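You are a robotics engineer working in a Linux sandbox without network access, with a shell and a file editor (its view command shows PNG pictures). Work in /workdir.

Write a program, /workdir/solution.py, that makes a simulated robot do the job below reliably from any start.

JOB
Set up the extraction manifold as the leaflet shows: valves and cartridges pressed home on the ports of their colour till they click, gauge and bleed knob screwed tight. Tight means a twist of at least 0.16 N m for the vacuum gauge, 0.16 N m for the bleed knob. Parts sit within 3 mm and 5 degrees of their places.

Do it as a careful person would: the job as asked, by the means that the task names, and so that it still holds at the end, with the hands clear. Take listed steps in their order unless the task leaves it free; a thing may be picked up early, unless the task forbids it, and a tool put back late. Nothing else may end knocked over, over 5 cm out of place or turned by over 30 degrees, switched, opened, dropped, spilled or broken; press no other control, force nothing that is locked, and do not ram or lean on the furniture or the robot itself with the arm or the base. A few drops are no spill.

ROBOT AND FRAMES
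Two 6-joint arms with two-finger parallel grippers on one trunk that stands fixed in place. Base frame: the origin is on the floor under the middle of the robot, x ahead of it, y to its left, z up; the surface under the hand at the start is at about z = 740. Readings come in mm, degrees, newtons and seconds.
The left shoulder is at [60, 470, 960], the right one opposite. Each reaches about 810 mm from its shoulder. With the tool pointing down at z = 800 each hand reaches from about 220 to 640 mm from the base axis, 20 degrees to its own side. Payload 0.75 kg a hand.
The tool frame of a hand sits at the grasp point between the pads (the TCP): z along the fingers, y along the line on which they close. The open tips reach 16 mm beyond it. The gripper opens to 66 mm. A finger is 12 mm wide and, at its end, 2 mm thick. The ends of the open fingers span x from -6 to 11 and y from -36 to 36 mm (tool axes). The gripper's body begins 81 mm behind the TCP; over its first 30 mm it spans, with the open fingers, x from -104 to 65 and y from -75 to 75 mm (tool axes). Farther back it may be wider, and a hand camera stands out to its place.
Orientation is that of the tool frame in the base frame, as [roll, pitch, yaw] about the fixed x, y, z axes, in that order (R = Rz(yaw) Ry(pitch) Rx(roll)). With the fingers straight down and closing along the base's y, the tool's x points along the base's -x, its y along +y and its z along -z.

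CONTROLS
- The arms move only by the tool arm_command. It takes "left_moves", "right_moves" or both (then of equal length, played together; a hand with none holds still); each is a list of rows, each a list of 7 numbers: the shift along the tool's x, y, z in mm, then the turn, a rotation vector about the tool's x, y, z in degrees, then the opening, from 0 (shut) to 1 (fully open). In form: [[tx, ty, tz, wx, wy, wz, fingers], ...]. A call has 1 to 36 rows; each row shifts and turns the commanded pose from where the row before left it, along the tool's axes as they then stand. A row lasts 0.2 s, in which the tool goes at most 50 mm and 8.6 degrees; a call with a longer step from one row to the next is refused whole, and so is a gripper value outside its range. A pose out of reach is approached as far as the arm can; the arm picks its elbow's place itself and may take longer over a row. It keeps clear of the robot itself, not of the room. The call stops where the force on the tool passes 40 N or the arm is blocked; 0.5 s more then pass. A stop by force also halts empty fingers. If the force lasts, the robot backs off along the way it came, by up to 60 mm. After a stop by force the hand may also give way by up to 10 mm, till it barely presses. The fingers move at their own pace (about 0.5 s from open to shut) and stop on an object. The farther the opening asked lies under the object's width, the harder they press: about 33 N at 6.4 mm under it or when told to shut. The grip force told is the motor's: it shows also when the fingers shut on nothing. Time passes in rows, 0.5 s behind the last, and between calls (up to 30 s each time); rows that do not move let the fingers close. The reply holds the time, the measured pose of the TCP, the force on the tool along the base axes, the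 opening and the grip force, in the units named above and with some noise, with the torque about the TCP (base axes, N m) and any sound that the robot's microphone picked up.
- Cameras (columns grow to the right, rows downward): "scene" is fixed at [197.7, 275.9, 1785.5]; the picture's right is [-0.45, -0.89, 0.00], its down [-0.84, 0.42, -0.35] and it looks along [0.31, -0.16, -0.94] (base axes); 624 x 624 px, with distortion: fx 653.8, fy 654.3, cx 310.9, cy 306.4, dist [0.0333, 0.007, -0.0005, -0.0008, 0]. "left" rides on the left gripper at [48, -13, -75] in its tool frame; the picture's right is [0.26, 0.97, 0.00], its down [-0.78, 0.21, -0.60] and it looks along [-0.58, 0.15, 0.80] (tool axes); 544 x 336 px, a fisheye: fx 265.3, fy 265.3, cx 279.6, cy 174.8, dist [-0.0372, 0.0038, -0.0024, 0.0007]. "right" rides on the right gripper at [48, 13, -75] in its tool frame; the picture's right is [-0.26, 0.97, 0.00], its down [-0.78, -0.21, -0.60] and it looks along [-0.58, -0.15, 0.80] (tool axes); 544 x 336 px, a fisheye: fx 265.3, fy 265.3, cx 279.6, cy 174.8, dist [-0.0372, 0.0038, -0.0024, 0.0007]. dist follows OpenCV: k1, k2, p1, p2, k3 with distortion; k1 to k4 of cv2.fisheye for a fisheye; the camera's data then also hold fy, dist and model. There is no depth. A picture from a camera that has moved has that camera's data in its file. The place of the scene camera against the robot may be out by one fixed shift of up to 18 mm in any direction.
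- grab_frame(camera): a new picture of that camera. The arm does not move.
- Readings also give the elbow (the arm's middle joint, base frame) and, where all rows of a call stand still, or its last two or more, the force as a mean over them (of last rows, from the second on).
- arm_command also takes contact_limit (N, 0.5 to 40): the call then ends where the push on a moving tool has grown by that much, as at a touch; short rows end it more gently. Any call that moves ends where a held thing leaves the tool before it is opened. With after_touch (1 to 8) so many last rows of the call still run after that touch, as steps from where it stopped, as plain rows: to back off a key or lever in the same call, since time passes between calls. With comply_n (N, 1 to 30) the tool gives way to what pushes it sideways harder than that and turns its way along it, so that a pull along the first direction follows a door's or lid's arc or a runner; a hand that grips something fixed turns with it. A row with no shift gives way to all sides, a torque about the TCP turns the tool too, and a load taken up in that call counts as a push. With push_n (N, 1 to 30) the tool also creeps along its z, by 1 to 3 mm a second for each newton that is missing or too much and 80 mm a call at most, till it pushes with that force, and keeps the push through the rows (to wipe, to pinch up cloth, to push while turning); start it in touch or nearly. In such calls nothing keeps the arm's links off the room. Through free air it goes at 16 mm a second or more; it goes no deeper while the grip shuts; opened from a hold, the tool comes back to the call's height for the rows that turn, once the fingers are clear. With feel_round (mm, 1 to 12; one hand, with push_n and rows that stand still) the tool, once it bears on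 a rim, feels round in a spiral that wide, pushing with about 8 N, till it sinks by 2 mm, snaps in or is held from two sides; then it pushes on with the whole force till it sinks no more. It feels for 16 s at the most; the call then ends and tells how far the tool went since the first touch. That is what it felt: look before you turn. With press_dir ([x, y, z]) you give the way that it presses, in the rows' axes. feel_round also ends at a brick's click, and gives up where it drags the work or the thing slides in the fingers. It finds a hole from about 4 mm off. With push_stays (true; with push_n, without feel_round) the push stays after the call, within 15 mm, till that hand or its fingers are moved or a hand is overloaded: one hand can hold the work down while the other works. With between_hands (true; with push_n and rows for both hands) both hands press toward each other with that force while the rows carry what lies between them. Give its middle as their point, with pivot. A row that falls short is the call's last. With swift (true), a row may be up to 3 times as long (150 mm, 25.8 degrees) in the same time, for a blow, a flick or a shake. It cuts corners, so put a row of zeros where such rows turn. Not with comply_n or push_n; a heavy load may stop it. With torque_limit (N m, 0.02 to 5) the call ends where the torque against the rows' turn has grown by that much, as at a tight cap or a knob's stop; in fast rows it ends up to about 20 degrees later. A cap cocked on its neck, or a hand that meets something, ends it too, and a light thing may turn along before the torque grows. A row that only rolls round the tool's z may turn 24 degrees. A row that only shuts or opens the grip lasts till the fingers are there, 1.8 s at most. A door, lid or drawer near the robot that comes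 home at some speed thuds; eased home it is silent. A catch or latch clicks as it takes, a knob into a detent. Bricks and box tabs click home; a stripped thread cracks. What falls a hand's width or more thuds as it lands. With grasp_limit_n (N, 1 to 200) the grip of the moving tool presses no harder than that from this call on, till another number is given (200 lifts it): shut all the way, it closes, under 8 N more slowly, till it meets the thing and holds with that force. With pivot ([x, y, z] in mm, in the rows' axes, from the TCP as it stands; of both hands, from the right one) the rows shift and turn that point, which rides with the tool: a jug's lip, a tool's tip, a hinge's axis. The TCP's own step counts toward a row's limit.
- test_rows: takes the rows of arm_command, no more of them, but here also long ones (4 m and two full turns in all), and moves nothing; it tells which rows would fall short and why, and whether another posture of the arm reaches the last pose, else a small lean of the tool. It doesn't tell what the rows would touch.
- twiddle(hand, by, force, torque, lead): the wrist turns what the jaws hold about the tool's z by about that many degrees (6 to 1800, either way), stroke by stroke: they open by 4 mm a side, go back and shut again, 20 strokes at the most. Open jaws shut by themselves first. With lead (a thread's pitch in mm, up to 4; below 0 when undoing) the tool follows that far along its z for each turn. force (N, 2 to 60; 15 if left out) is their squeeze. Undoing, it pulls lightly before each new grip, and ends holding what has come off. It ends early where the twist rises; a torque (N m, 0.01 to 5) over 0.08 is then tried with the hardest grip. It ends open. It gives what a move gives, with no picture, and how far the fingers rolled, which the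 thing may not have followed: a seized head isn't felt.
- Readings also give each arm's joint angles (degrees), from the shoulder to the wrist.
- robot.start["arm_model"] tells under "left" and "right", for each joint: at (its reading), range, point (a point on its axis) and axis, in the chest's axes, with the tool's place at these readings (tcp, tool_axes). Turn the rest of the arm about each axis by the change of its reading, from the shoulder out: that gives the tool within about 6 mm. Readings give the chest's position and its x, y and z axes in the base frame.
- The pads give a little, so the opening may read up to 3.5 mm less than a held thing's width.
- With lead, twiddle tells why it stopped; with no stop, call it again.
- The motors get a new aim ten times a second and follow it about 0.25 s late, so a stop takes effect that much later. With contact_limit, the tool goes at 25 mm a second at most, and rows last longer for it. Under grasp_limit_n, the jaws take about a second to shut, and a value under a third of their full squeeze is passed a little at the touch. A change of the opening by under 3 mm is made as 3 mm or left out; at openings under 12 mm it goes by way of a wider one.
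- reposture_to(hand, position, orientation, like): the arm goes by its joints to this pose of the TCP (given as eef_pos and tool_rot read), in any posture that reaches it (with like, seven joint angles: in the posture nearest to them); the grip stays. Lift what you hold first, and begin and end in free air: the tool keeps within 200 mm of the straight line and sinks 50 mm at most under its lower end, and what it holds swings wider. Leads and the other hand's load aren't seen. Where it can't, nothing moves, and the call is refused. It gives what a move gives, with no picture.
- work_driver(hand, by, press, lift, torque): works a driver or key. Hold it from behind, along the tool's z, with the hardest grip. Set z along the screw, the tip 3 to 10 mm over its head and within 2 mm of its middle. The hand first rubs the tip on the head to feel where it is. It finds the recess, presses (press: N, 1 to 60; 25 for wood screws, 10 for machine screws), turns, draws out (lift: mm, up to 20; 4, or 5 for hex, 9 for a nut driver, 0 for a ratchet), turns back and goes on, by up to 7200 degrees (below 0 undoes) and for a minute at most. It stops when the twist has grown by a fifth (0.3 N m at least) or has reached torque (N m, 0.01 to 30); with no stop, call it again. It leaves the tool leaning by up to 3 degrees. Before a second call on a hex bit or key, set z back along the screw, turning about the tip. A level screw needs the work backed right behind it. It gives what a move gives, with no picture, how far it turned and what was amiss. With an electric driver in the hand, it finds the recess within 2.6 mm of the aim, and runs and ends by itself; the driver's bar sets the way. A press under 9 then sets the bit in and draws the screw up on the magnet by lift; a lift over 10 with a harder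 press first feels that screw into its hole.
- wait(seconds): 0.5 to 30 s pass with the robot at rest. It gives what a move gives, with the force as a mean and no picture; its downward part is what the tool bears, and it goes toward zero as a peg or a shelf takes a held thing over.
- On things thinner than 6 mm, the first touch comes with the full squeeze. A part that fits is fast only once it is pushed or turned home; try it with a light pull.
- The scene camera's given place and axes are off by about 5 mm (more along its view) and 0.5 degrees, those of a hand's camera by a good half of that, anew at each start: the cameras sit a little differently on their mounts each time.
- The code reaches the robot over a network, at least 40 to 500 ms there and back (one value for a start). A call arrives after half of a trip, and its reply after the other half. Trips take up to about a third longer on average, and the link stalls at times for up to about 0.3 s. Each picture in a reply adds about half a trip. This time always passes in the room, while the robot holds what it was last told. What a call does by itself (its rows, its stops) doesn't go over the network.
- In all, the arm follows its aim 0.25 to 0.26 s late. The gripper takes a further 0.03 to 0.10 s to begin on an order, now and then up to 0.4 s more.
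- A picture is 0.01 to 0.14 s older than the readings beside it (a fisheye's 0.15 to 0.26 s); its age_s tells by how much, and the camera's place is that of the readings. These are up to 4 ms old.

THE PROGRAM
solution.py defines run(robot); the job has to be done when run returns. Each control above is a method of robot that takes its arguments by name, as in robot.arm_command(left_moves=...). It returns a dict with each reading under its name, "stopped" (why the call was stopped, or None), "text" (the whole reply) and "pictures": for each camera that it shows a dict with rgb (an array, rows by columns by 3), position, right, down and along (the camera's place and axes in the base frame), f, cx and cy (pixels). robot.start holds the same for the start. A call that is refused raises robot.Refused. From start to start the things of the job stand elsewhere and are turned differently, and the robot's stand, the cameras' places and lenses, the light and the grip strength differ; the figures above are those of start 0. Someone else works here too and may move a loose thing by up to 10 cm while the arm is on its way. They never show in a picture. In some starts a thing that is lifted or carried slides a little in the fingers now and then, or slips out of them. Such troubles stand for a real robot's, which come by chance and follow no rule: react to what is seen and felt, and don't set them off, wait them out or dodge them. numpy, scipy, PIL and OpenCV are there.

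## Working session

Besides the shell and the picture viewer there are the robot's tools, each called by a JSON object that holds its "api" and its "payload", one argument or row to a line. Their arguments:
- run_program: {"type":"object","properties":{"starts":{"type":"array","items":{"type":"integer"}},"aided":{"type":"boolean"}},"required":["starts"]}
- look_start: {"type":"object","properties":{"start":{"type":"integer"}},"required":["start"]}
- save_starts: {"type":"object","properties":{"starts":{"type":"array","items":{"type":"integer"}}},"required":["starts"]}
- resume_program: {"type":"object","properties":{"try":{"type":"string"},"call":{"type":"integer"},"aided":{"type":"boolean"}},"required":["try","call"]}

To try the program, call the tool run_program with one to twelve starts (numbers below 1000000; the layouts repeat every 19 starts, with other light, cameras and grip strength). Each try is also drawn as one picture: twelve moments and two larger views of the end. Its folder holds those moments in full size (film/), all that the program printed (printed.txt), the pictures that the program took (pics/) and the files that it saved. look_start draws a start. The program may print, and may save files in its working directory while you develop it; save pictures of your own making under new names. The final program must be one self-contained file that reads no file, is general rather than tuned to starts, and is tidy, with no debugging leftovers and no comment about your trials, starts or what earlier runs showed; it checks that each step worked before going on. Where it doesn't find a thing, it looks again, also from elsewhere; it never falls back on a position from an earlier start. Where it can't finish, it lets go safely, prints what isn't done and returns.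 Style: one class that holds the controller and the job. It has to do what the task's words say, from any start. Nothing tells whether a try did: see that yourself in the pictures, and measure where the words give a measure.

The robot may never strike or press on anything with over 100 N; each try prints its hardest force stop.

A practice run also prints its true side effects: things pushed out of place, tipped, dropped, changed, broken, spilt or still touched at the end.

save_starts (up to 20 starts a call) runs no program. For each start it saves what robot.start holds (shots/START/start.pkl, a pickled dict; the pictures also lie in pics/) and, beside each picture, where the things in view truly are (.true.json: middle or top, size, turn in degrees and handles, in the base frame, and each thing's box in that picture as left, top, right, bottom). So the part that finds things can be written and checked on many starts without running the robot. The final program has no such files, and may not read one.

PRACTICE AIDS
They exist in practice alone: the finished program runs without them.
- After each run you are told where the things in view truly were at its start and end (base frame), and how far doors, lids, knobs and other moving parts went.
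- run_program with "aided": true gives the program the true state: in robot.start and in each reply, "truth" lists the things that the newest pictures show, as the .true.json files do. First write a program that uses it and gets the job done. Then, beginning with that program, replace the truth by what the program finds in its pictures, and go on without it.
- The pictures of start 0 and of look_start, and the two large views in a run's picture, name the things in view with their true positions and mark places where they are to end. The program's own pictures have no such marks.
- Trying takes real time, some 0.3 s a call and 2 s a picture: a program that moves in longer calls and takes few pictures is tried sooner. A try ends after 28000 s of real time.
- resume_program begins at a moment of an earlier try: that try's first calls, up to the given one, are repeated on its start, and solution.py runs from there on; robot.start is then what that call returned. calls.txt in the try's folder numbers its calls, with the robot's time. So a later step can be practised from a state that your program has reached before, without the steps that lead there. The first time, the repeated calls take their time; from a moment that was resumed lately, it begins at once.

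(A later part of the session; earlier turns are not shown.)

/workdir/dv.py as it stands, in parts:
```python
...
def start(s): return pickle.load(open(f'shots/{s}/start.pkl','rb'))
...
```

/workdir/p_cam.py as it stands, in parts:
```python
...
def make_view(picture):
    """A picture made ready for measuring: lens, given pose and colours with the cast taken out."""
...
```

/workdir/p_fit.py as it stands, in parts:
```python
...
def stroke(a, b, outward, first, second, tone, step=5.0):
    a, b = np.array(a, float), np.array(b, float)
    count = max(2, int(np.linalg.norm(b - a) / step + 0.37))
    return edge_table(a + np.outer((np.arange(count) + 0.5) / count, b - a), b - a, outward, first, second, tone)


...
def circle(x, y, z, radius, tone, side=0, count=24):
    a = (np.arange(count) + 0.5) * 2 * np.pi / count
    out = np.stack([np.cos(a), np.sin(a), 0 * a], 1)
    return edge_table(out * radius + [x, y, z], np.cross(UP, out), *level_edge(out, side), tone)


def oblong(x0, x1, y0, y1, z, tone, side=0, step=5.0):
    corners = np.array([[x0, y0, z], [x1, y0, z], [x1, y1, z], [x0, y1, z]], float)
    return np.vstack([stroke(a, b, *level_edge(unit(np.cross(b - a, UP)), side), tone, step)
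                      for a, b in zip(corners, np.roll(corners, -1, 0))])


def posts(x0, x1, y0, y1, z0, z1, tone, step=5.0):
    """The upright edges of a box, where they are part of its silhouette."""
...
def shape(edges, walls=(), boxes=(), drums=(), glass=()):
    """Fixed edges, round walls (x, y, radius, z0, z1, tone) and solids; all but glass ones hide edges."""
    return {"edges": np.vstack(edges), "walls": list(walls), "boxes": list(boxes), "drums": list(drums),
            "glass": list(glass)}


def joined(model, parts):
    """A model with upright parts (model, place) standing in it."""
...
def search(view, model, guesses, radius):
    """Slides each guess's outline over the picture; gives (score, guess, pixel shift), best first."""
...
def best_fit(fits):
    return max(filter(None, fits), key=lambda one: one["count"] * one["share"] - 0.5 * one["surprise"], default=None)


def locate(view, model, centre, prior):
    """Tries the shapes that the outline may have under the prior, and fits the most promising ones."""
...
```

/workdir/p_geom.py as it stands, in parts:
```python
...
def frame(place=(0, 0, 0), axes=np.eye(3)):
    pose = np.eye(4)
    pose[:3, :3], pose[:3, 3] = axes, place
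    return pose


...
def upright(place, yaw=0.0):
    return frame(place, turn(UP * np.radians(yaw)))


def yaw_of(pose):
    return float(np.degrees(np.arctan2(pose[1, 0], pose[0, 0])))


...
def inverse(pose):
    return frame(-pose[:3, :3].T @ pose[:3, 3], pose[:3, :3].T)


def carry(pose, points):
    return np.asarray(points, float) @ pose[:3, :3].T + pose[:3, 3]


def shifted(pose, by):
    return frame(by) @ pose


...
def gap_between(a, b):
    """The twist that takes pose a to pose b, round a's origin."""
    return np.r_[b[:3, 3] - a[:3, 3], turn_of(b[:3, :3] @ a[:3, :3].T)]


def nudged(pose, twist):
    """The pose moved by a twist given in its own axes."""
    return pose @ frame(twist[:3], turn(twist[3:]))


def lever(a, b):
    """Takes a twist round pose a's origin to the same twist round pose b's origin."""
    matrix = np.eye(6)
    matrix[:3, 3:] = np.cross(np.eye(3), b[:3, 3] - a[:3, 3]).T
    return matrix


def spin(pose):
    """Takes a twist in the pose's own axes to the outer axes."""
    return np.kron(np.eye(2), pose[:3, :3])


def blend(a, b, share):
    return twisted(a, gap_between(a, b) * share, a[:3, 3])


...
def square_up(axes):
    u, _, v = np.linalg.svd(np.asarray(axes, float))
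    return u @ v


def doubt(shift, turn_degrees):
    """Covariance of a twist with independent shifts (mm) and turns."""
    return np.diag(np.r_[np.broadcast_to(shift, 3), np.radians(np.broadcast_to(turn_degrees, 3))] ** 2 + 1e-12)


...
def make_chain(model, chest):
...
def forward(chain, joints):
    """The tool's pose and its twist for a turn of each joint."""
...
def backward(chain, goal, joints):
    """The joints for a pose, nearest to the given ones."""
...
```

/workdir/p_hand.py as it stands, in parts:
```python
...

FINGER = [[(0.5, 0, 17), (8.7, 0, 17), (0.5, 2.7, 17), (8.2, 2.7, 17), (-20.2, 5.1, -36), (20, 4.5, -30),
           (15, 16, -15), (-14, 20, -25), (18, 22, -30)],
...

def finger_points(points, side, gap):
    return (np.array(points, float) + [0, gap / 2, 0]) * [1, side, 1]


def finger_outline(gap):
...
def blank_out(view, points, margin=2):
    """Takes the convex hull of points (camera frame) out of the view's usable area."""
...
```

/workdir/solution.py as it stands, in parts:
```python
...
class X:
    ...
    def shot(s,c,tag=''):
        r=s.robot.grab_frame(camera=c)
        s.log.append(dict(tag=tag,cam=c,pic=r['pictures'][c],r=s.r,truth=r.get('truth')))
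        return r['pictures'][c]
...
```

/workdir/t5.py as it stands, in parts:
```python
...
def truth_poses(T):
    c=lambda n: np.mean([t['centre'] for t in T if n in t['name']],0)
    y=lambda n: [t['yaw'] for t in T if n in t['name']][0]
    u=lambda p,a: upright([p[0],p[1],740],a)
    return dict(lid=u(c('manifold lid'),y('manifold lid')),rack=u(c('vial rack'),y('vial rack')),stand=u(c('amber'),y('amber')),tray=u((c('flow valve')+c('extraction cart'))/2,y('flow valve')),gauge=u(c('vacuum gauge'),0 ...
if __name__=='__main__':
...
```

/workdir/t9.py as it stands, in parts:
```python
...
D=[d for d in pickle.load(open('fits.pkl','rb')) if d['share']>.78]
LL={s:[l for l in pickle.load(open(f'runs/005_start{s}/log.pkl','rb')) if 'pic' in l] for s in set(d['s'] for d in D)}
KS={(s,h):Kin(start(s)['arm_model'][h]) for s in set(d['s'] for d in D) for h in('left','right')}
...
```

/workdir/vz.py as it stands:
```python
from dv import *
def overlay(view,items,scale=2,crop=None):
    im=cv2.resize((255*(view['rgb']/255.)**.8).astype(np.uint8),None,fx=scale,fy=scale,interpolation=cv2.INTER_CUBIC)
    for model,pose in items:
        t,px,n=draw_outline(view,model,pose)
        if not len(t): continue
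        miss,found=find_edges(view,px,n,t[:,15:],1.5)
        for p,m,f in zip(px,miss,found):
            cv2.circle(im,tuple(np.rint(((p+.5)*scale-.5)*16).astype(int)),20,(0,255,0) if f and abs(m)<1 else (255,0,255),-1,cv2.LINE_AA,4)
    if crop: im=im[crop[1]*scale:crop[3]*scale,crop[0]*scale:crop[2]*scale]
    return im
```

View /workdir/v/a.png

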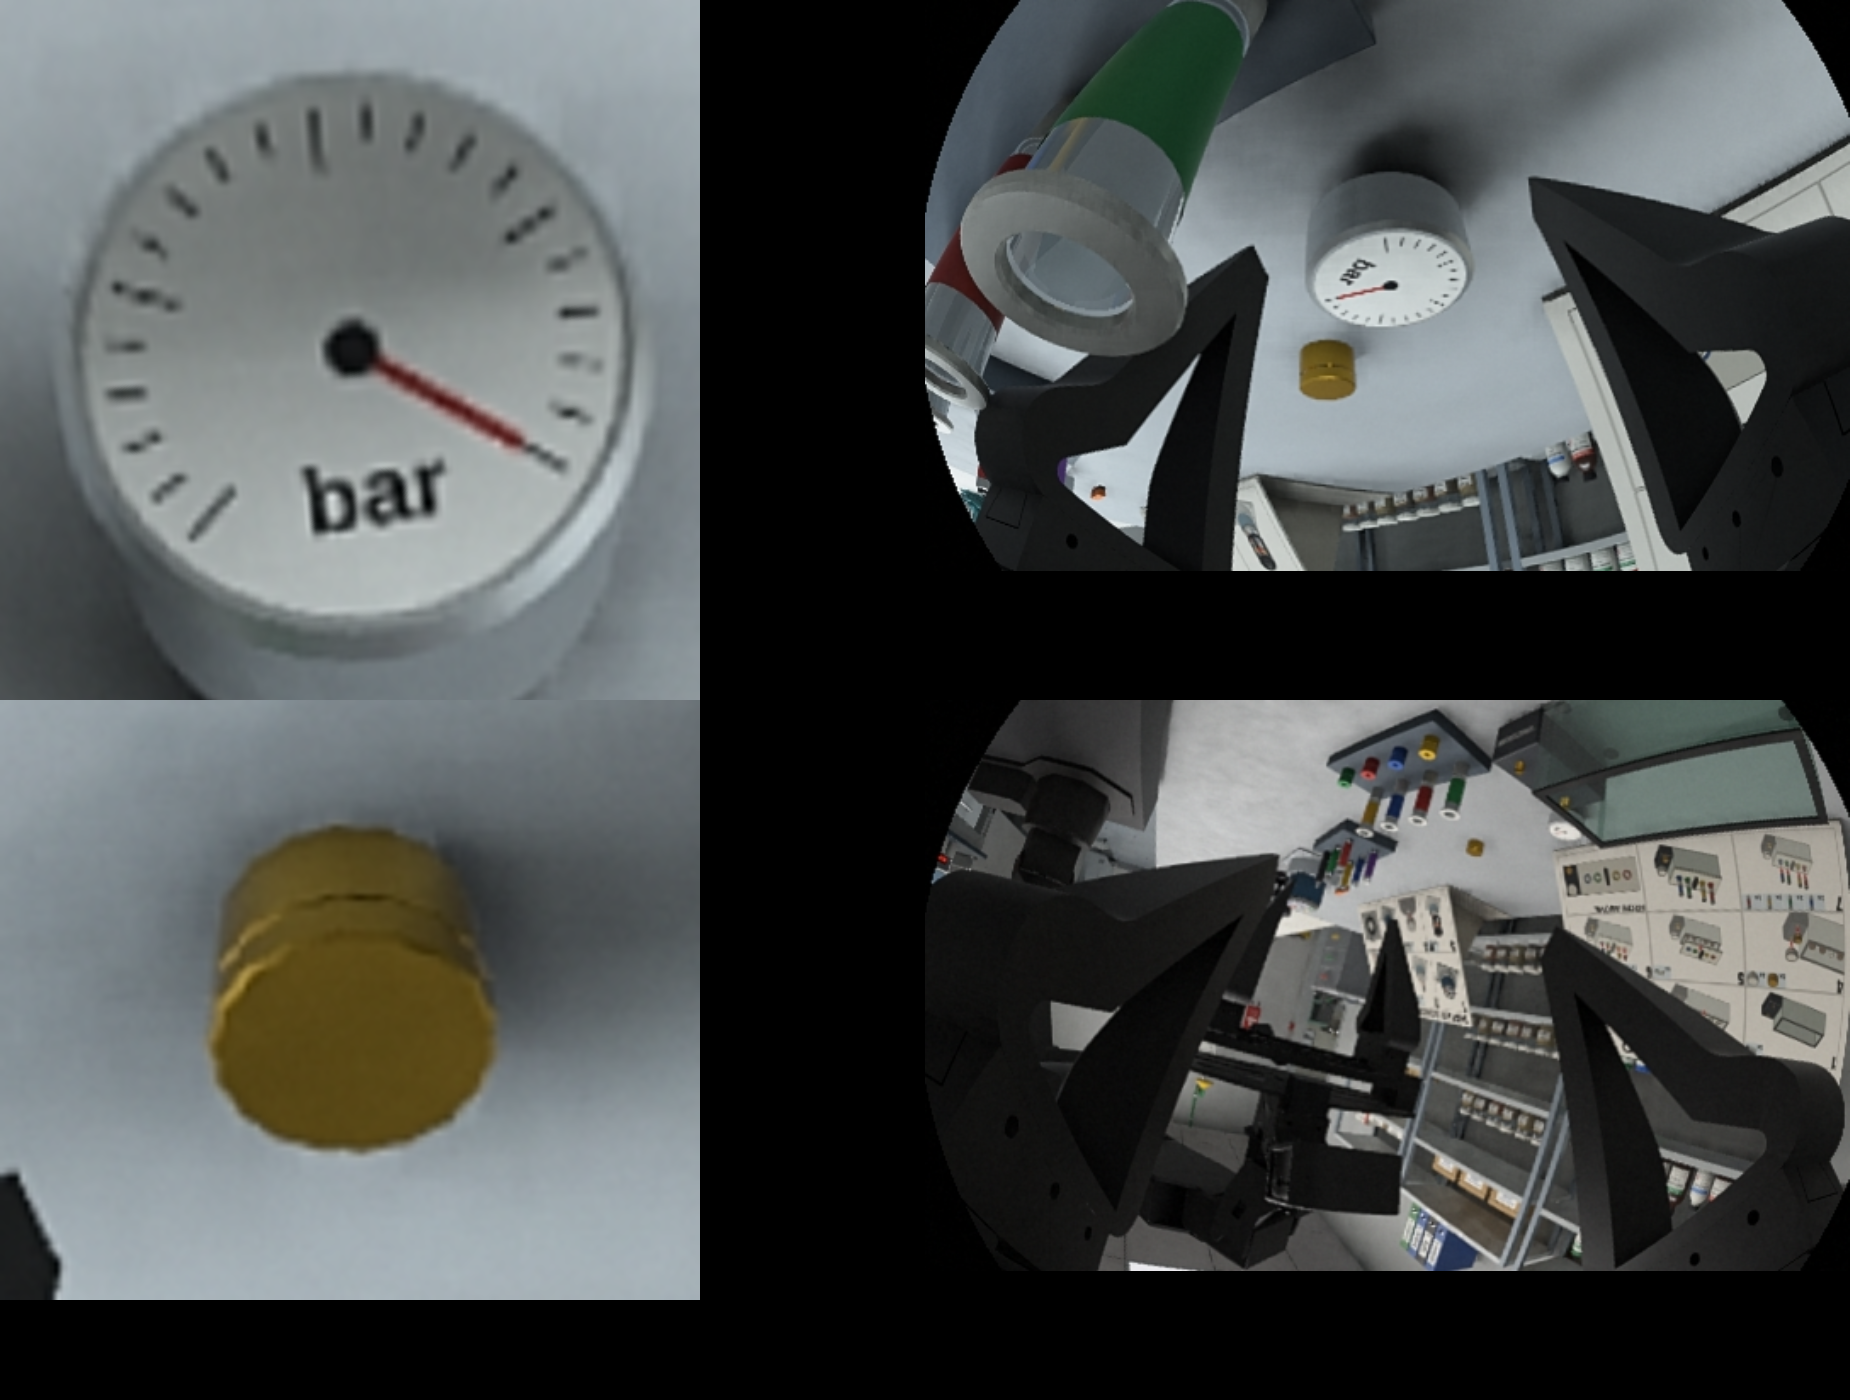

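```bash
cd /workdir && cat > p_things.py <<'EOF'


# ---------------------------------------------------------------- the kit (origin in the middle of each foot, z up)

LIGHT, DARK = (1, 1, 1), (-1, -1, -1)
HUES = {"red": (1, -0.55, -0.45), "yellow": (0.55, 0.35, -0.9), "green": (-0.9, 0.85, 0.05), "blue": (-0.7, -0.25, 0.95)}
ON_WHITE = {"red": (-0.3, -1, -1), "yellow": (-0.1, -0.35, -1), "green": (-1, -0.5, -0.85), "blue": (-1, -0.7, -0.15)}
BRASS = HUES["yellow"]
PORTS = {"red": -75.0, "yellow": -35.0, "green": 35.0, "blue": 75.0}
ROW = (-69.0, -23.0, 23.0, 69.0)
RIM, BLOCK_TOP, STUD_TOP, LID_TOP, RACK_TOP = 104.0, 47.3, 58.0, 19.0, 30.0
STUDS = {"knob": (143.5, -33.6, 3.55), "gauge": (143.5, 33.4, 4.4)}


def opposite(tone):
    return tuple(-value for value in tone)


def dark_slab(x0, x1, y0, y1, top):
    sides = (x0, x1, y0, y1)
    return shape([oblong(*sides, top, DARK, -1), oblong(*sides, 0, DARK, 1), oblong(*sides, top, LIGHT, 1),
                  posts(*sides, 0, top, DARK)], boxes=[(*sides, 0, top)])


def tank_shape():
    outer, inner, block = (-108, 108, -48.2, 48.2), (-100, 100, -40.2, 40.2), (108, 166.8, -49.6, 49.6)
    edges = [oblong(*outer, RIM, DARK, -1), oblong(*outer, RIM - 1.9, DARK, 1), oblong(*inner, RIM, LIGHT, 1),
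             oblong(*inner, RIM - 1.9, LIGHT, -1), oblong(*block, BLOCK_TOP, DARK, -1), oblong(*block, 0, DARK, 1),
             posts(*block, 0, BLOCK_TOP, DARK)]
    for x, y, radius in STUDS.values():
        edges += [circle(x, y, STUD_TOP, radius, BRASS, -1, 14), circle(x, y, BLOCK_TOP, radius, BRASS, 1, 14)]
    studs = [(*stud, BLOCK_TOP, STUD_TOP) for stud in STUDS.values()]
    glass = [(-108, -100, -48, 48, 0, RIM), (100, 108, -48, 48, 0, RIM), (-108, 108, -48, -40, 0, RIM),
             (-108, 108, 40, 48, 0, RIM)]
    return shape(edges, [(*stud, BRASS) for stud in studs], [(*block, 0, BLOCK_TOP)], studs, glass)


def rack_shape():
    edges = [oblong(-98, 98, -38, 38, RACK_TOP, LIGHT)] + [circle(x, 0, RACK_TOP - 1.5, 11.6, DARK) for x in PORTS.values()]
    return shape(edges, drums=[(0, 0, 5.5, RACK_TOP, 82), (0, 0, 8.5, 64, 82)], glass=[(-98, 98, -38, 38, 0, RACK_TOP)])


def lid_shape():
    handle = (-6.4, 6.4, -24.5, 24.5)
    edges = [oblong(-111, 111, -51, 51, LID_TOP, LIGHT), oblong(*handle, 40.3, DARK, -1),
             oblong(*handle, LID_TOP, DARK, 1), posts(*handle, LID_TOP, 40.3, DARK)]
    for colour, x in PORTS.items():
        edges += [circle(x, 0, LID_TOP, 13.25, ON_WHITE[colour]), circle(x, 0, LID_TOP, 4.5, opposite(ON_WHITE[colour]), 0, 10)]
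    return shape(edges, boxes=[(*handle, LID_TOP, 40), (-111, 111, -51, 51, 8, LID_TOP)])


def vial_shape():
    edges = [circle(0, 0, 72, 10.8, DARK, -1), circle(0, 0, 45.8, 10.9, LIGHT, 1), circle(0, 0, 58.3, 10.9, DARK, 1),
             circle(0, 0, 0, 10.8, DARK, 1)]
    return shape(edges, [(0, 0, 10.85, 58.3, 72, DARK), (0, 0, 10.85, 1, 45.8, DARK)], drums=[(0, 0, 11, 0, 72)])


def valve_shape(colour):
    hue = HUES[colour]
    edges = [circle(0, 0, 31, 8.2, hue, -1, 20), circle(0, 0, 31, 8.2, LIGHT, 1, 20), circle(0, 0, 31, 2.64, DARK, 0, 8),
             circle(0, 0, 10.3, 8.2, hue, 1, 20)]
    return shape(edges, [(0, 0, 8.2, 10.3, 31, hue)], drums=[(0, 0, 8.3, 9, 31)])


def cartridge_shape(colour):
    hue = HUES[colour]
    edges = [circle(0, 0, 75, 10.4, LIGHT), circle(0, 0, 75, 5.9, DARK, 0, 16), circle(0, 0, 33.2, 7.8, hue, 1, 20),
             circle(0, 0, 63.8, 7.8, opposite(hue), 1, 20)]
    return shape(edges, [(0, 0, 7.8, 33.2, 63.8, hue)], drums=[(0, 0, 7.8, 9, 75), (0, 0, 10.4, 73, 75)])


def gauge_shape():
    edges = [circle(0, 0, 33, 19.3, LIGHT, 0, 40), circle(0, 0, 33, 2.0, DARK, 0, 8)]
    edges += [stroke([3, 0.7 * s, 33], [13, 0.7 * s, 33], [0, s, 0], UP, UP, ON_WHITE["red"], 1.5) for s in (1, -1)]
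    return shape(edges, drums=[(0, 0, 22, 10, 33)])


def knob_shape():
    return shape([circle(0, 0, 19, 12.6, BRASS, -1, 32), circle(0, 0, 0, 12.6, BRASS, 1, 32)],
                 [(0, 0, 12.8, 0, 19, BRASS)], drums=[(0, 0, 13, 0, 19)])


def kit():
    """Every thing's shape, and for those packed in a holder, the holder and the place in it."""
    things = {"tank": tank_shape(), "rack": rack_shape(), "lid": lid_shape(), "gauge": gauge_shape(), "knob": knob_shape(),
              "stand": dark_slab(-95.3, 95.3, -20.8, 20.8, 17.7), "tray": dark_slab(-90, 90, -47.2, 47.2, 17.6)}
    packed = {}
    for number, (x, valve, cartridge) in enumerate(zip(ROW, ("yellow", "blue", "red", "green"), ("green", "red", "blue", "yellow"))):
        for name, model, holder, at in ((f"vial {number + 1}", vial_shape(), "stand", (x, 0, 6)),
                                        (f"{valve} valve", valve_shape(valve), "tray", (x, -25, 9)),
                                        (f"{cartridge} cartridge", cartridge_shape(cartridge), "tray", (x, 25, 9))):
            things[name], packed[name] = model, (holder, at)
    return things, packed
EOF
python3 - <<'EOF'
s=open('/workdir/p_hand.py').read()
a=s.index('FINGER ='); b=s.index('def finger_points')
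s=s[:a]+'''FULL_GAP = 66.0
FINGER = [[(0.5, 0, 17), (8.7, 0, 17), (0.5, 2.7, 17), (8.2, 2.7, 17), (-20.2, 5.1, -36), (20, 4.5, -30),
           (15, 16, -15), (-14, 19, -25), (18, 20, -30)],
          [(-20.2, 5.1, -36), (20, 4.5, -30), (18, 20, -30), (-14, 19, -25), (-33, 8, -56), (30, 6, -46),
           (30, 24, -47), (-33, 26, -56), (32, 7, -55), (32, 25, -56), (26, 5, -39), (26, 22, -41)],
          [(x, y, z) for x in (-21, 21) for y in (6, 32) for z in (-56, -81)]]
BODY = [(-30, 30, -75, 75, -125, -81), (-104, -30, -26, 26, -135, -81), (35, 68, -30, 30, -100, -66),
        (-38, 38, -38, 38, -215, -125)]


'''+s[b:]
s+='''

def hull_points(corners, pitch):
    """Points along all lines between the corners."""
    corners = np.array(corners, float)
    lines = [np.linspace(a, b, 2 + int(np.linalg.norm(b - a) / pitch)) for a, b in itertools.combinations(corners, 2)]
    points = np.vstack(lines)
    return points[np.unique(np.rint(points / pitch), axis=0, return_index=True)[1]]


def box_corners(box):
    return list(itertools.product(box[0:2], box[2:4], box[4:6]))


FINGER_CLOUD = np.vstack([np.vstack([piece, hull_points(piece, pitch)]) for piece, pitch in zip(FINGER, (5, 10, 14))])
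BODY_CLOUD = np.vstack([np.vstack([box_corners(box), hull_points(box_corners(box), 22)]) for box in BODY])


def hand_points(gap):
    return np.vstack([finger_points(FINGER_CLOUD, 1, gap), finger_points(FINGER_CLOUD, -1, gap), BODY_CLOUD])


def distance_to(model, points):
    """The least distance from points (in the model's frame) to its solids; below zero inside."""
    beyond = [np.abs(points - np.reshape(box, (3, 2)).mean(1)) - np.diff(np.reshape(box, (3, 2)))[:, 0] / 2
              for box in model["boxes"] + model["glass"]]
    beyond += [np.stack([np.hypot(points[:, 0] - x, points[:, 1] - y) - radius,
                         np.abs(points[:, 2] - (z0 + z1) / 2) - (z1 - z0) / 2], 1) for x, y, radius, z0, z1 in model["drums"]]
    return min((np.linalg.norm(out.clip(0), axis=1) + np.minimum(out.max(1), 0)).min() for out in beyond)
'''
open('/workdir/p_hand.py','w').write(s)
EOF
cat > p_core.py <<'EOF'


# ---------------------------------------------------------------- the controller and the job

HANDS = ("left", "right")
SIDE = {"left": 1, "right": -1}


class Trouble(Exception):
    """A step did not go as planned."""


class ManifoldJob:
    """Keeps one estimate of arms, cameras and things, moves the arms by it and does the leaflet's steps."""

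    def __init__(self, robot):
        self.robot, self.now, self.heard = robot, robot.start, ""
        self.shapes, self.packed = kit()
        self.nodes, self.spread, self.arms = {}, np.zeros((0, 0)), {}
        chest = frame(self.now["chest position"], square_up(np.transpose(self.now["chest axes"])))
        for hand in HANDS:
            chain = make_chain(self.now["arm_model"][hand], chest)
            read = self.read_pose(hand)
            given = inverse(read) @ make_view(self.now["pictures"][hand])["pose"]
            self.arms[hand] = {"chain": chain, "joints": chain["at"], "seen at": chain["at"], "given": given,
                               "command": shifted(read, 5 * UP), "opening": 1.0, "offsets": np.zeros(6),
                               "trim": np.zeros(6), "slot": self.new_slot(np.diag(np.radians([0.9, 0.7, 0.9, 2.3, 2, 2.3]) ** 2))}
            about = lever(frame(chain["shoulder"]), np.eye(4))
            self.add(hand + " base", None, np.eye(4), about @ doubt(2.5, 0.3) @ about.T)
            self.add(hand, hand + " base", np.eye(4), doubt(0.8, 0.25))
            self.add(hand + " camera", hand, given, doubt(3.2, 0.3))
        self.add("scene camera", None, make_view(self.now["pictures"]["scene"])["pose"], doubt(10, 0.5))
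        self.take_in(self.now)

    # ------------------------------------------------------------ the estimate: a tree of poses with one covariance

    def new_slot(self, spread):
        size = len(self.spread)
        self.spread = np.pad(self.spread, (0, 6))
        self.spread[size:, size:] = spread
        return slice(size, size + 6)

    def add(self, name, parent, local, spread):
        """Puts a thing at a pose on its parent, forgetting what was known about it."""
        slot = self.nodes[name]["slot"] if name in self.nodes else self.new_slot(spread)
        self.spread[slot], self.spread[:, slot] = 0, 0
        self.spread[slot, slot] = spread
        self.nodes[name] = {"parent": parent, "local": local, "slot": slot}

    def loosen(self, name, spread):
        slot = self.nodes[name]["slot"]
        self.spread[slot, slot] += spread

    def trace(self, name):
        """A node's pose, and its twist for each error in the estimate."""
        if name is None:
            return np.eye(4), np.zeros((6, len(self.spread)))
        node = self.nodes[name]
        pose, rates = self.trace(node["parent"])
        if name in self.arms:
            arm = self.arms[name]
            link, joint_rates = forward(arm["chain"], arm["joints"] + arm["offsets"])
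            rates = lever(pose, pose @ link) @ rates
            rates[:, arm["slot"]] += spin(pose) @ joint_rates
            pose = pose @ link
        rates = lever(pose, pose @ node["local"]) @ rates
        pose = pose @ node["local"]
        rates[:, node["slot"]] += spin(pose)
        return pose, rates

    def pose(self, name):
        return self.trace(name)[0]

    def relation(self, name, other):
        """Both poses, and the twist of the first against the other for each error in the estimate."""
        (pose, rates), (base, base_rates) = self.trace(name), self.trace(other)
        return pose, base, rates - lever(base, pose) @ base_rates

    def hand_to(self, name, parent, spread):
        """From now on the thing rides with another parent."""
        pose, base, link = self.relation(name, parent)
        node, change = self.nodes[name], np.eye(len(self.spread))
        change[node["slot"]] = spin(pose).T @ link
        self.spread = change @ self.spread @ change.T
        node["parent"], node["local"] = parent, inverse(base) @ pose
        self.loosen(name, spread)

    def correct(self, change):
        for node in self.nodes.values():
            node["local"] = nudged(node["local"], change[node["slot"]])
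        for arm in self.arms.values():
            arm["offsets"] = arm["offsets"] + change[arm["slot"]]

    def children(self, parent):
        return [name for name, node in self.nodes.items() if node["parent"] == parent and name in self.shapes]

    def held(self, hand):
        return next(iter(self.children(hand)), None)

    # ------------------------------------------------------------ looking

    def snap(self, camera):
        """A new picture, with the fingers masked and the arm's joints brought up to its moment."""
        view = make_view(self.robot.grab_frame(camera=camera)["pictures"][camera])
        view["camera"] = camera + " camera"
        if camera in self.arms:
            arm, slot = self.arms[camera], self.nodes[camera]["slot"]
            arm["joints"] = backward(arm["chain"], view["pose"] @ inverse(arm["given"]), arm["joints"])
            keep = 0.97 * np.exp(-np.linalg.norm(arm["joints"] - arm["seen at"]) / np.radians(60))
            arm["seen at"] = arm["joints"]
            self.nodes[camera]["local"] = blend(np.eye(4), self.nodes[camera]["local"], keep)
            self.spread[slot] *= keep
            self.spread[:, slot] *= keep
            self.loosen(camera, (1 - keep ** 2) * doubt(0.8, 0.25))
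            view["free"] = cv2.erode(cv2.blur(view["rgb"].max(2), (3, 3)), np.ones((7, 7), np.uint8)) > 3
            view["lens"] = view["free"]
            to_camera = inverse(self.nodes[view["camera"]]["local"])
            for side, piece in itertools.product((1, -1), FINGER):
                blank_out(view, carry(to_camera, finger_points(hull_points(piece, 20), side, self.gap(camera))))
                blank_out(view, carry(to_camera, finger_points(piece, side, self.gap(camera))))
        return view

    def outline(self, name):
        """A thing's shape with all that stands in it."""
        inside = [(self.outline(child), self.nodes[child]["local"][:3, 3]) for child in self.children(name)
                  if name in ("stand", "tray")]
        return joined(self.shapes[name], inside)

    def measure(self, view, name, least=0.6, model=None):
        """Fits a thing's outline in a view and, if enough of it is found, corrects the estimate."""
        model = model or self.outline(name)
        pose, view["pose"], link = self.relation(name, view["camera"])
        prior = link @ self.spread @ link.T + (doubt(0.08, 0.04) if view["fisheye"] else doubt(1.0, 0.2))
        found = locate(view, model, pose, prior)
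        if found is None or found["share"] < least or found["count"] < 14 or found["surprise"] > 45:
            return False
        gain = self.spread @ link.T @ np.linalg.inv(prior)
        seen = inverse(view["pose"]) @ found["pose"]
        for _ in range(3 if view["fisheye"] else 1):
            self.correct(gain @ gap_between(self.pose(name), self.pose(view["camera"]) @ seen))
        self.spread -= gain @ (prior - found["doubt"]) @ gain.T
        self.spread = (self.spread + self.spread.T) / 2
        return True

    def sight_fingers(self, hand):
        """Finds where the hand's camera truly sits, from the fingers in its picture."""
        view = self.snap(hand)
        view["free"] = view["lens"]
        return self.measure(view, hand, 0.8, finger_outline(self.gap(hand)))

    def find(self, view, name, hand):
        """Searches the scene picture for a thing, all over the table within a hand's reach."""
        view["pose"] = self.pose(view["camera"])
        model = joined(self.shapes[name], [(self.shapes[part], at) for part, (holder, at) in self.packed.items()
                                           if holder == name and self.nodes.get(part, {"parent": name})["parent"] == name])
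        shoulder = self.arms[hand]["chain"]["shoulder"]
        places = [(x, y, TABLE) for x in np.arange(260, 900, 110) for y in np.arange(-715, 720, 110)
                  if np.hypot(x - shoulder[0], y - shoulder[1]) < 820 and SIDE[hand] * y < 640]
        yaws = {"knob": [0], "gauge": [0], "rack": range(-180, 0, 5), "stand": range(-180, 0, 5)}.get(name, range(-180, 180, 5))
        reach = 85 * view["f"][0] / np.linalg.norm(view["pose"][:3, 3] - [500, 0, TABLE])
        ranked = search(view, model, [upright(place, yaw) for place in places for yaw in yaws], reach)
        prior, fits = doubt([60, 60, 8], [0.5, 0.5, 6]), []
        for _, guess, shift in ranked[:12]:
            fits.append(fit(view, model, guess, prior, guess, shift))
        found = best_fit(fits)
        if found is None or found["share"] < 0.55:
            return False
        eye, at = view["pose"][:3, 3], found["pose"][:3, 3]
        at = eye + (at - eye) * (TABLE - eye[2]) / (at[2] - eye[2])
        self.add(name, None, upright(at, yaw_of(found["pose"])), doubt([20, 20, 0.3], [0.1, 0.1, 4]))
        for part, (holder, at) in self.packed.items():
            if holder == name and part not in self.nodes:
                self.add(part, name, frame(at), doubt([0.3, 0.3, 0.1], 0.4))
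        return self.measure(view, name, 0.5)

    # ------------------------------------------------------------ readings

    def read_pose(self, hand):
        return frame(self.now[hand + "_eef_pos"], Rotation.from_euler("xyz", self.now[hand + "_tool_rot"], degrees=True).as_matrix())

    def gap(self, hand):
        return self.now[hand + "_finger_gap"]

    def take_in(self, reply):
        self.now = reply
        self.heard += reply["text"]
        for hand, arm in self.arms.items():
            arm["joints"] = backward(arm["chain"], self.read_pose(hand), np.radians(reply[hand + "_joint angles"])[arm["chain"]["real"]])
EOF
cat > build.py <<'EOF'
import sys
parts=['p_geom','p_cam','p_fit','p_hand','p_things','p_core']+[p for p in('p_move','p_job') if __import__('os').path.exists(p+'.py')]
src=''.join(open(p+'.py').read() for p in parts)
open('lib.py','w').write(src)
if len(sys.argv)>1: open('solution.py','w').write(src+''.join(open(p).read() for p in sys.argv[1:] if p!='final'))
EOF
python3 build.py && cat > t16.py <<'EOF'
import sys,time
from dv import *
from lib import *
exec(open('vz.py').read())
def tp(T):
    c=lambda n: np.mean([t['centre'] for t in T if n in t['name']],0)
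    y=lambda n: [t['yaw'] for t in T if n in t['name']][0]
    u=lambda p,a: upright([p[0],p[1],740],a)
    return dict(lid=u(c('manifold lid'),y('manifold lid')),rack=u(c('vial rack'),y('vial rack')),stand=u(c('amber'),y('amber')),tray=u((c('flow valve')+c('extraction cart'))/2,y('flow valve')),gauge=u(c('vacuum gauge'),0),knob=u(c('bleed knob'),0),tank=upright([537,70,740],-90))
class Fake:
    def grab_frame(s,camera): return {'pictures':{camera:s.l['pic']}}
for s in eval(sys.argv[1]):
    L=[l for l in pickle.load(open(f'runs/005_start{s}/log.pkl','rb')) if 'pic' in l]; P=tp(L[0]['truth'])
    rb=Fake(); rb.start=start(s); j=ManifoldJob(rb); rb.l=L[0]; j.take_in(L[0]['r']); v=j.snap('scene'); out=[]; t=time.time()
    for n,h in(('tank','left'),('rack','left'),('stand','left'),('lid','left'),('tray','right'),('gauge','right'),('knob','right')):
        ok=j.find(v,n,h); out.append(f"{n}:{ok} {(j.pose(n)-P[n])[:2,3].round(0) if n in j.nodes else ''}")
    print(s,round(time.time()-t),*out); out=[]; t=time.time()
    for l in L[1:]:
        rb.l=l; j.take_in(l['r']); h=l['cam']
        if l['tag'] in('g',): out.append(int(j.sight_fingers(h))); continue
        n={'vial':'stand','blk':'tank'}.get(l['tag'],l['tag'])
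        if n not in j.nodes: continue
        v=j.snap(h); a=inverse(j.pose(h))@j.pose(n); ok=j.measure(v,n); b=inverse(j.pose(h))@j.pose(n)
        d=np.linalg.norm((inverse(a)-inverse(b))[:3,3]); out.append(f"{n[:2]}:{d:.1f}" if ok else n+':FAIL')
    print('  ',round(time.time()-t),*out); print('  ',*[f"{n}{(j.pose(n)-P[n])[:3,3].round(1)}" for n in P if n in j.nodes])
EOF
python3 t16.py "(1,2,3,5,8,9,12,16)"
```

```text
1 23 tank:True [-5.  7.] rack:True [-1.  7.] stand:True [-2.  7.] lid:True [-2.  6.] tray:True [-7.  6.] gauge:True [-6.  4.] knob:False 
   5 1 1 1 1 ra:6.8 ra:2.0 ra:1.5 st:1.1 st:0.5 st:0.5 li:0.8 li:0.7 ta:1.7 ta:1.1 ta:0.8 ta:0.9 ta:0.6 ta:0.5 tr:5.7 tr:0.6 tr:0.5 ga:2.7 ta:1.3 ta:0.9 ta:0.6 ta:0.4 ta:1.1 ta:0.5
   lid[ 2.7  3.5 -0.1] rack[2.7 2.3 0. ] stand[1.9 2.4 0. ] tray[ 4.   2.  -0.1] gauge[3.9 2.8 0. ] tank[1.7 2.2 0.1]
2 24 tank:True [2. 3.] rack:True [4. 5.] stand:True [5. 5.] lid:True [4. 5.] tray:True [4. 5.] gauge:True [ -28. -378.] knob:True [6. 7.]
   4 1 1 1 1 ra:3.9 ra:2.7 ra:1.4 st:1.3 st:0.9 st:0.7 li:0.9 li:0.5 ta:1.7 ta:1.1 ta:1.1 ta:0.2 ta:1.1 ta:0.8 tr:12.9 tr:1.5 tr:0.3 gauge:FAIL kn:3.1 ta:3.0 ta:1.7 ta:1.0 ta:0.8 ta:0.9 ta:1.2
   lid[ 9.5 -2.   0. ] rack[8.9 0.2 0. ] stand[ 9.  -1.1 -0.1] tray[ 5.4 -0.7 -0.1] gauge[ -28.3 -385.8    0. ] knob[ 6.7 -2.2 -0.1] tank[ 5.4 -0.9  0.2]
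3 24 tank:True [ 7. -3.] rack:True [ 9. -4.] stand:True [ 8. -3.] lid:True [ 8. -4.] tray:True [ 7. -3.] gauge:True [ 6. -4.] knob:True [ 6. -3.]
   5 1 1 1 1 ra:7.9 ra:3.8 ra:2.0 st:2.1 st:0.9 st:0.7 li:0.7 li:1.1 ta:1.0 ta:0.4 ta:0.8 ta:1.0 ta:0.8 ta:1.3 tr:2.2 tr:0.8 tr:0.6 gauge:FAIL knob:FAIL ta:0.9 ta:0.6 ta:1.3 ta:0.2 ta:0.3 ta:1.6
   lid[-3.6  2.3 -0. ] rack[-3.1  0.8 -0. ] stand[-3.6  2.1 -0.1] tray[-2.6  0.7 -0. ] gauge[-3.3  0.7  0. ] knob[-2.7  2.1 -0. ] tank[-5.3  1.7  0.1]
5 24 tank:True [-1. 14.] rack:True [-1. 12.] stand:True [-2. 14.] lid:True [-2. 14.] tray:True [ 3. 10.] gauge:True [ 2. 10.] knob:True [ 2. 13.]
   5 1 1 1 1 ra:6.8 ra:3.9 ra:0.8 st:3.2 st:0.7 st:0.7 li:1.0 li:0.6 ta:1.5 ta:1.3 ta:0.7 ta:0.4 ta:0.9 ta:0.4 tr:14.9 tr:2.2 tr:1.3 ga:0.9 knob:FAIL ta:2.1 ta:0.6 ta:0.2 ta:0.8 ta:1.0 ta:1.2
   lid[ 4.4 -2.   0. ] rack[ 2.5 -0.9  0. ] stand[ 3.8 -0.8 -0.1] tray[-0.2 -1.8 -0. ] gauge[-0.1 -2.6  0. ] knob[-1.9 -0.4  0. ] tank[-0.4 -2.   0. ]
8 25 tank:True [0. 3.] rack:True [1. 3.] stand:True [2. 2.] lid:True [ 1. -0.] tray:False  gauge:True [2. 1.] knob:True [ 1. -1.]
   4 1 1 1 1 ra:3.3 ra:1.8 ra:1.4 st:1.6 st:0.8 st:0.5 li:2.2 li:1.0 ta:2.8 ta:1.5 ta:1.4 ta:1.2 ta:1.1 ta:1.3 ga:11.5 knob:FAIL ta:7.9 ta:1.3 ta:0.5 ta:0.6 ta:0.8 ta:0.5
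   lid[-1.3 -2.3 -0.1] rack[-1.4 -0.8  0. ] stand[-1.4 -1.9 -0.1] gauge[-4.  -3.4  0.1] knob[-4.4 -4.8 -0. ] tank[-4.3 -2.3 -0. ]
9 25 tank:True [-1.  7.] rack:True [0. 7.] stand:True [-1.  7.] lid:True [-2.  9.] tray:True [1. 6.] gauge:True [1. 6.] knob:True [0. 7.]
   5 1 1 1 1 ra:8.1 ra:1.2 ra:1.0 st:0.9 st:0.8 st:0.8 li:1.3 li:0.6 ta:0.8 ta:0.8 ta:1.1 ta:0.6 ta:0.8 ta:0.6 tr:5.0 tr:1.3 tr:0.7 ga:1.5 knob:FAIL ta:1.9 ta:0.5 ta:0.5 ta:0.5 ta:0.7 ta:1.2
   lid[-2.1  3.  -0.1] rack[-2.2  2.2  0. ] stand[-2.4  2.3  0. ] tray[-2.9  1.6 -0. ] gauge[-3.   1.6  0. ] knob[-3.3  2.7 -0. ] tank[-4.5  2.1  0. ]
12 24 tank:True [ 4. -1.] rack:True [ 5. -0.] stand:True [ 4. -0.] lid:True [ 4. -1.] tray:True [ 5. -1.] gauge:True [6. 1.] knob:True [ 4. -0.]
   5 1 1 1 1 ra:3.2 rack:FAIL rack:FAIL st:1.2 st:1.1 st:0.6 li:1.4 li:0.5 ta:2.2 ta:1.7 ta:1.0 ta:1.0 ta:0.8 ta:0.9 tr:6.6 tr:0.9 tr:1.2 ga:2.8 knob:FAIL ta:1.0 ta:1.6 ta:1.1 ta:0.9 ta:0.5 ta:1.7
   lid[ 2.9 -3.4 -0.1] rack[ 2.4 -1.8 -0. ] stand[ 2.3 -2.8  0.1] tray[-0.4 -1.9 -0. ] gauge[-0.2 -2.2  0. ] knob[-1.1 -3.7 -0. ] tank[-0.7 -2.4  0. ]
16 24 tank:True [-6. -2.] rack:True [-3. -0.] stand:True [-1. -1.] lid:True [-2. -4.] tray:True [-8. -2.] gauge:True [-9. -4.] knob:True [-10.  -3.]
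   5 1 1 1 1 ra:6.5 ra:1.0 ra:0.9 st:2.2 st:0.2 st:0.8 li:1.0 li:0.5 ta:1.2 ta:1.1 ta:1.2 ta:0.6 ta:0.5 ta:1.0 tr:8.5 tr:1.7 tr:0.9 gauge:FAIL knob:FAIL ta:2.5 ta:1.1 ta:1.0 ta:0.4 ta:1.0 ta:1.1
   lid[ 2.2 -2.5 -0. ] rack[ 1.7 -2.4 -0. ] stand[ 1.8 -2.4 -0. ] tray[-0.5 -3.1 -0.1] gauge[-1.1 -3.4  0. ] knob[-1.5 -2.3 -0. ] tank[-0.9 -3.1  0.1]
```

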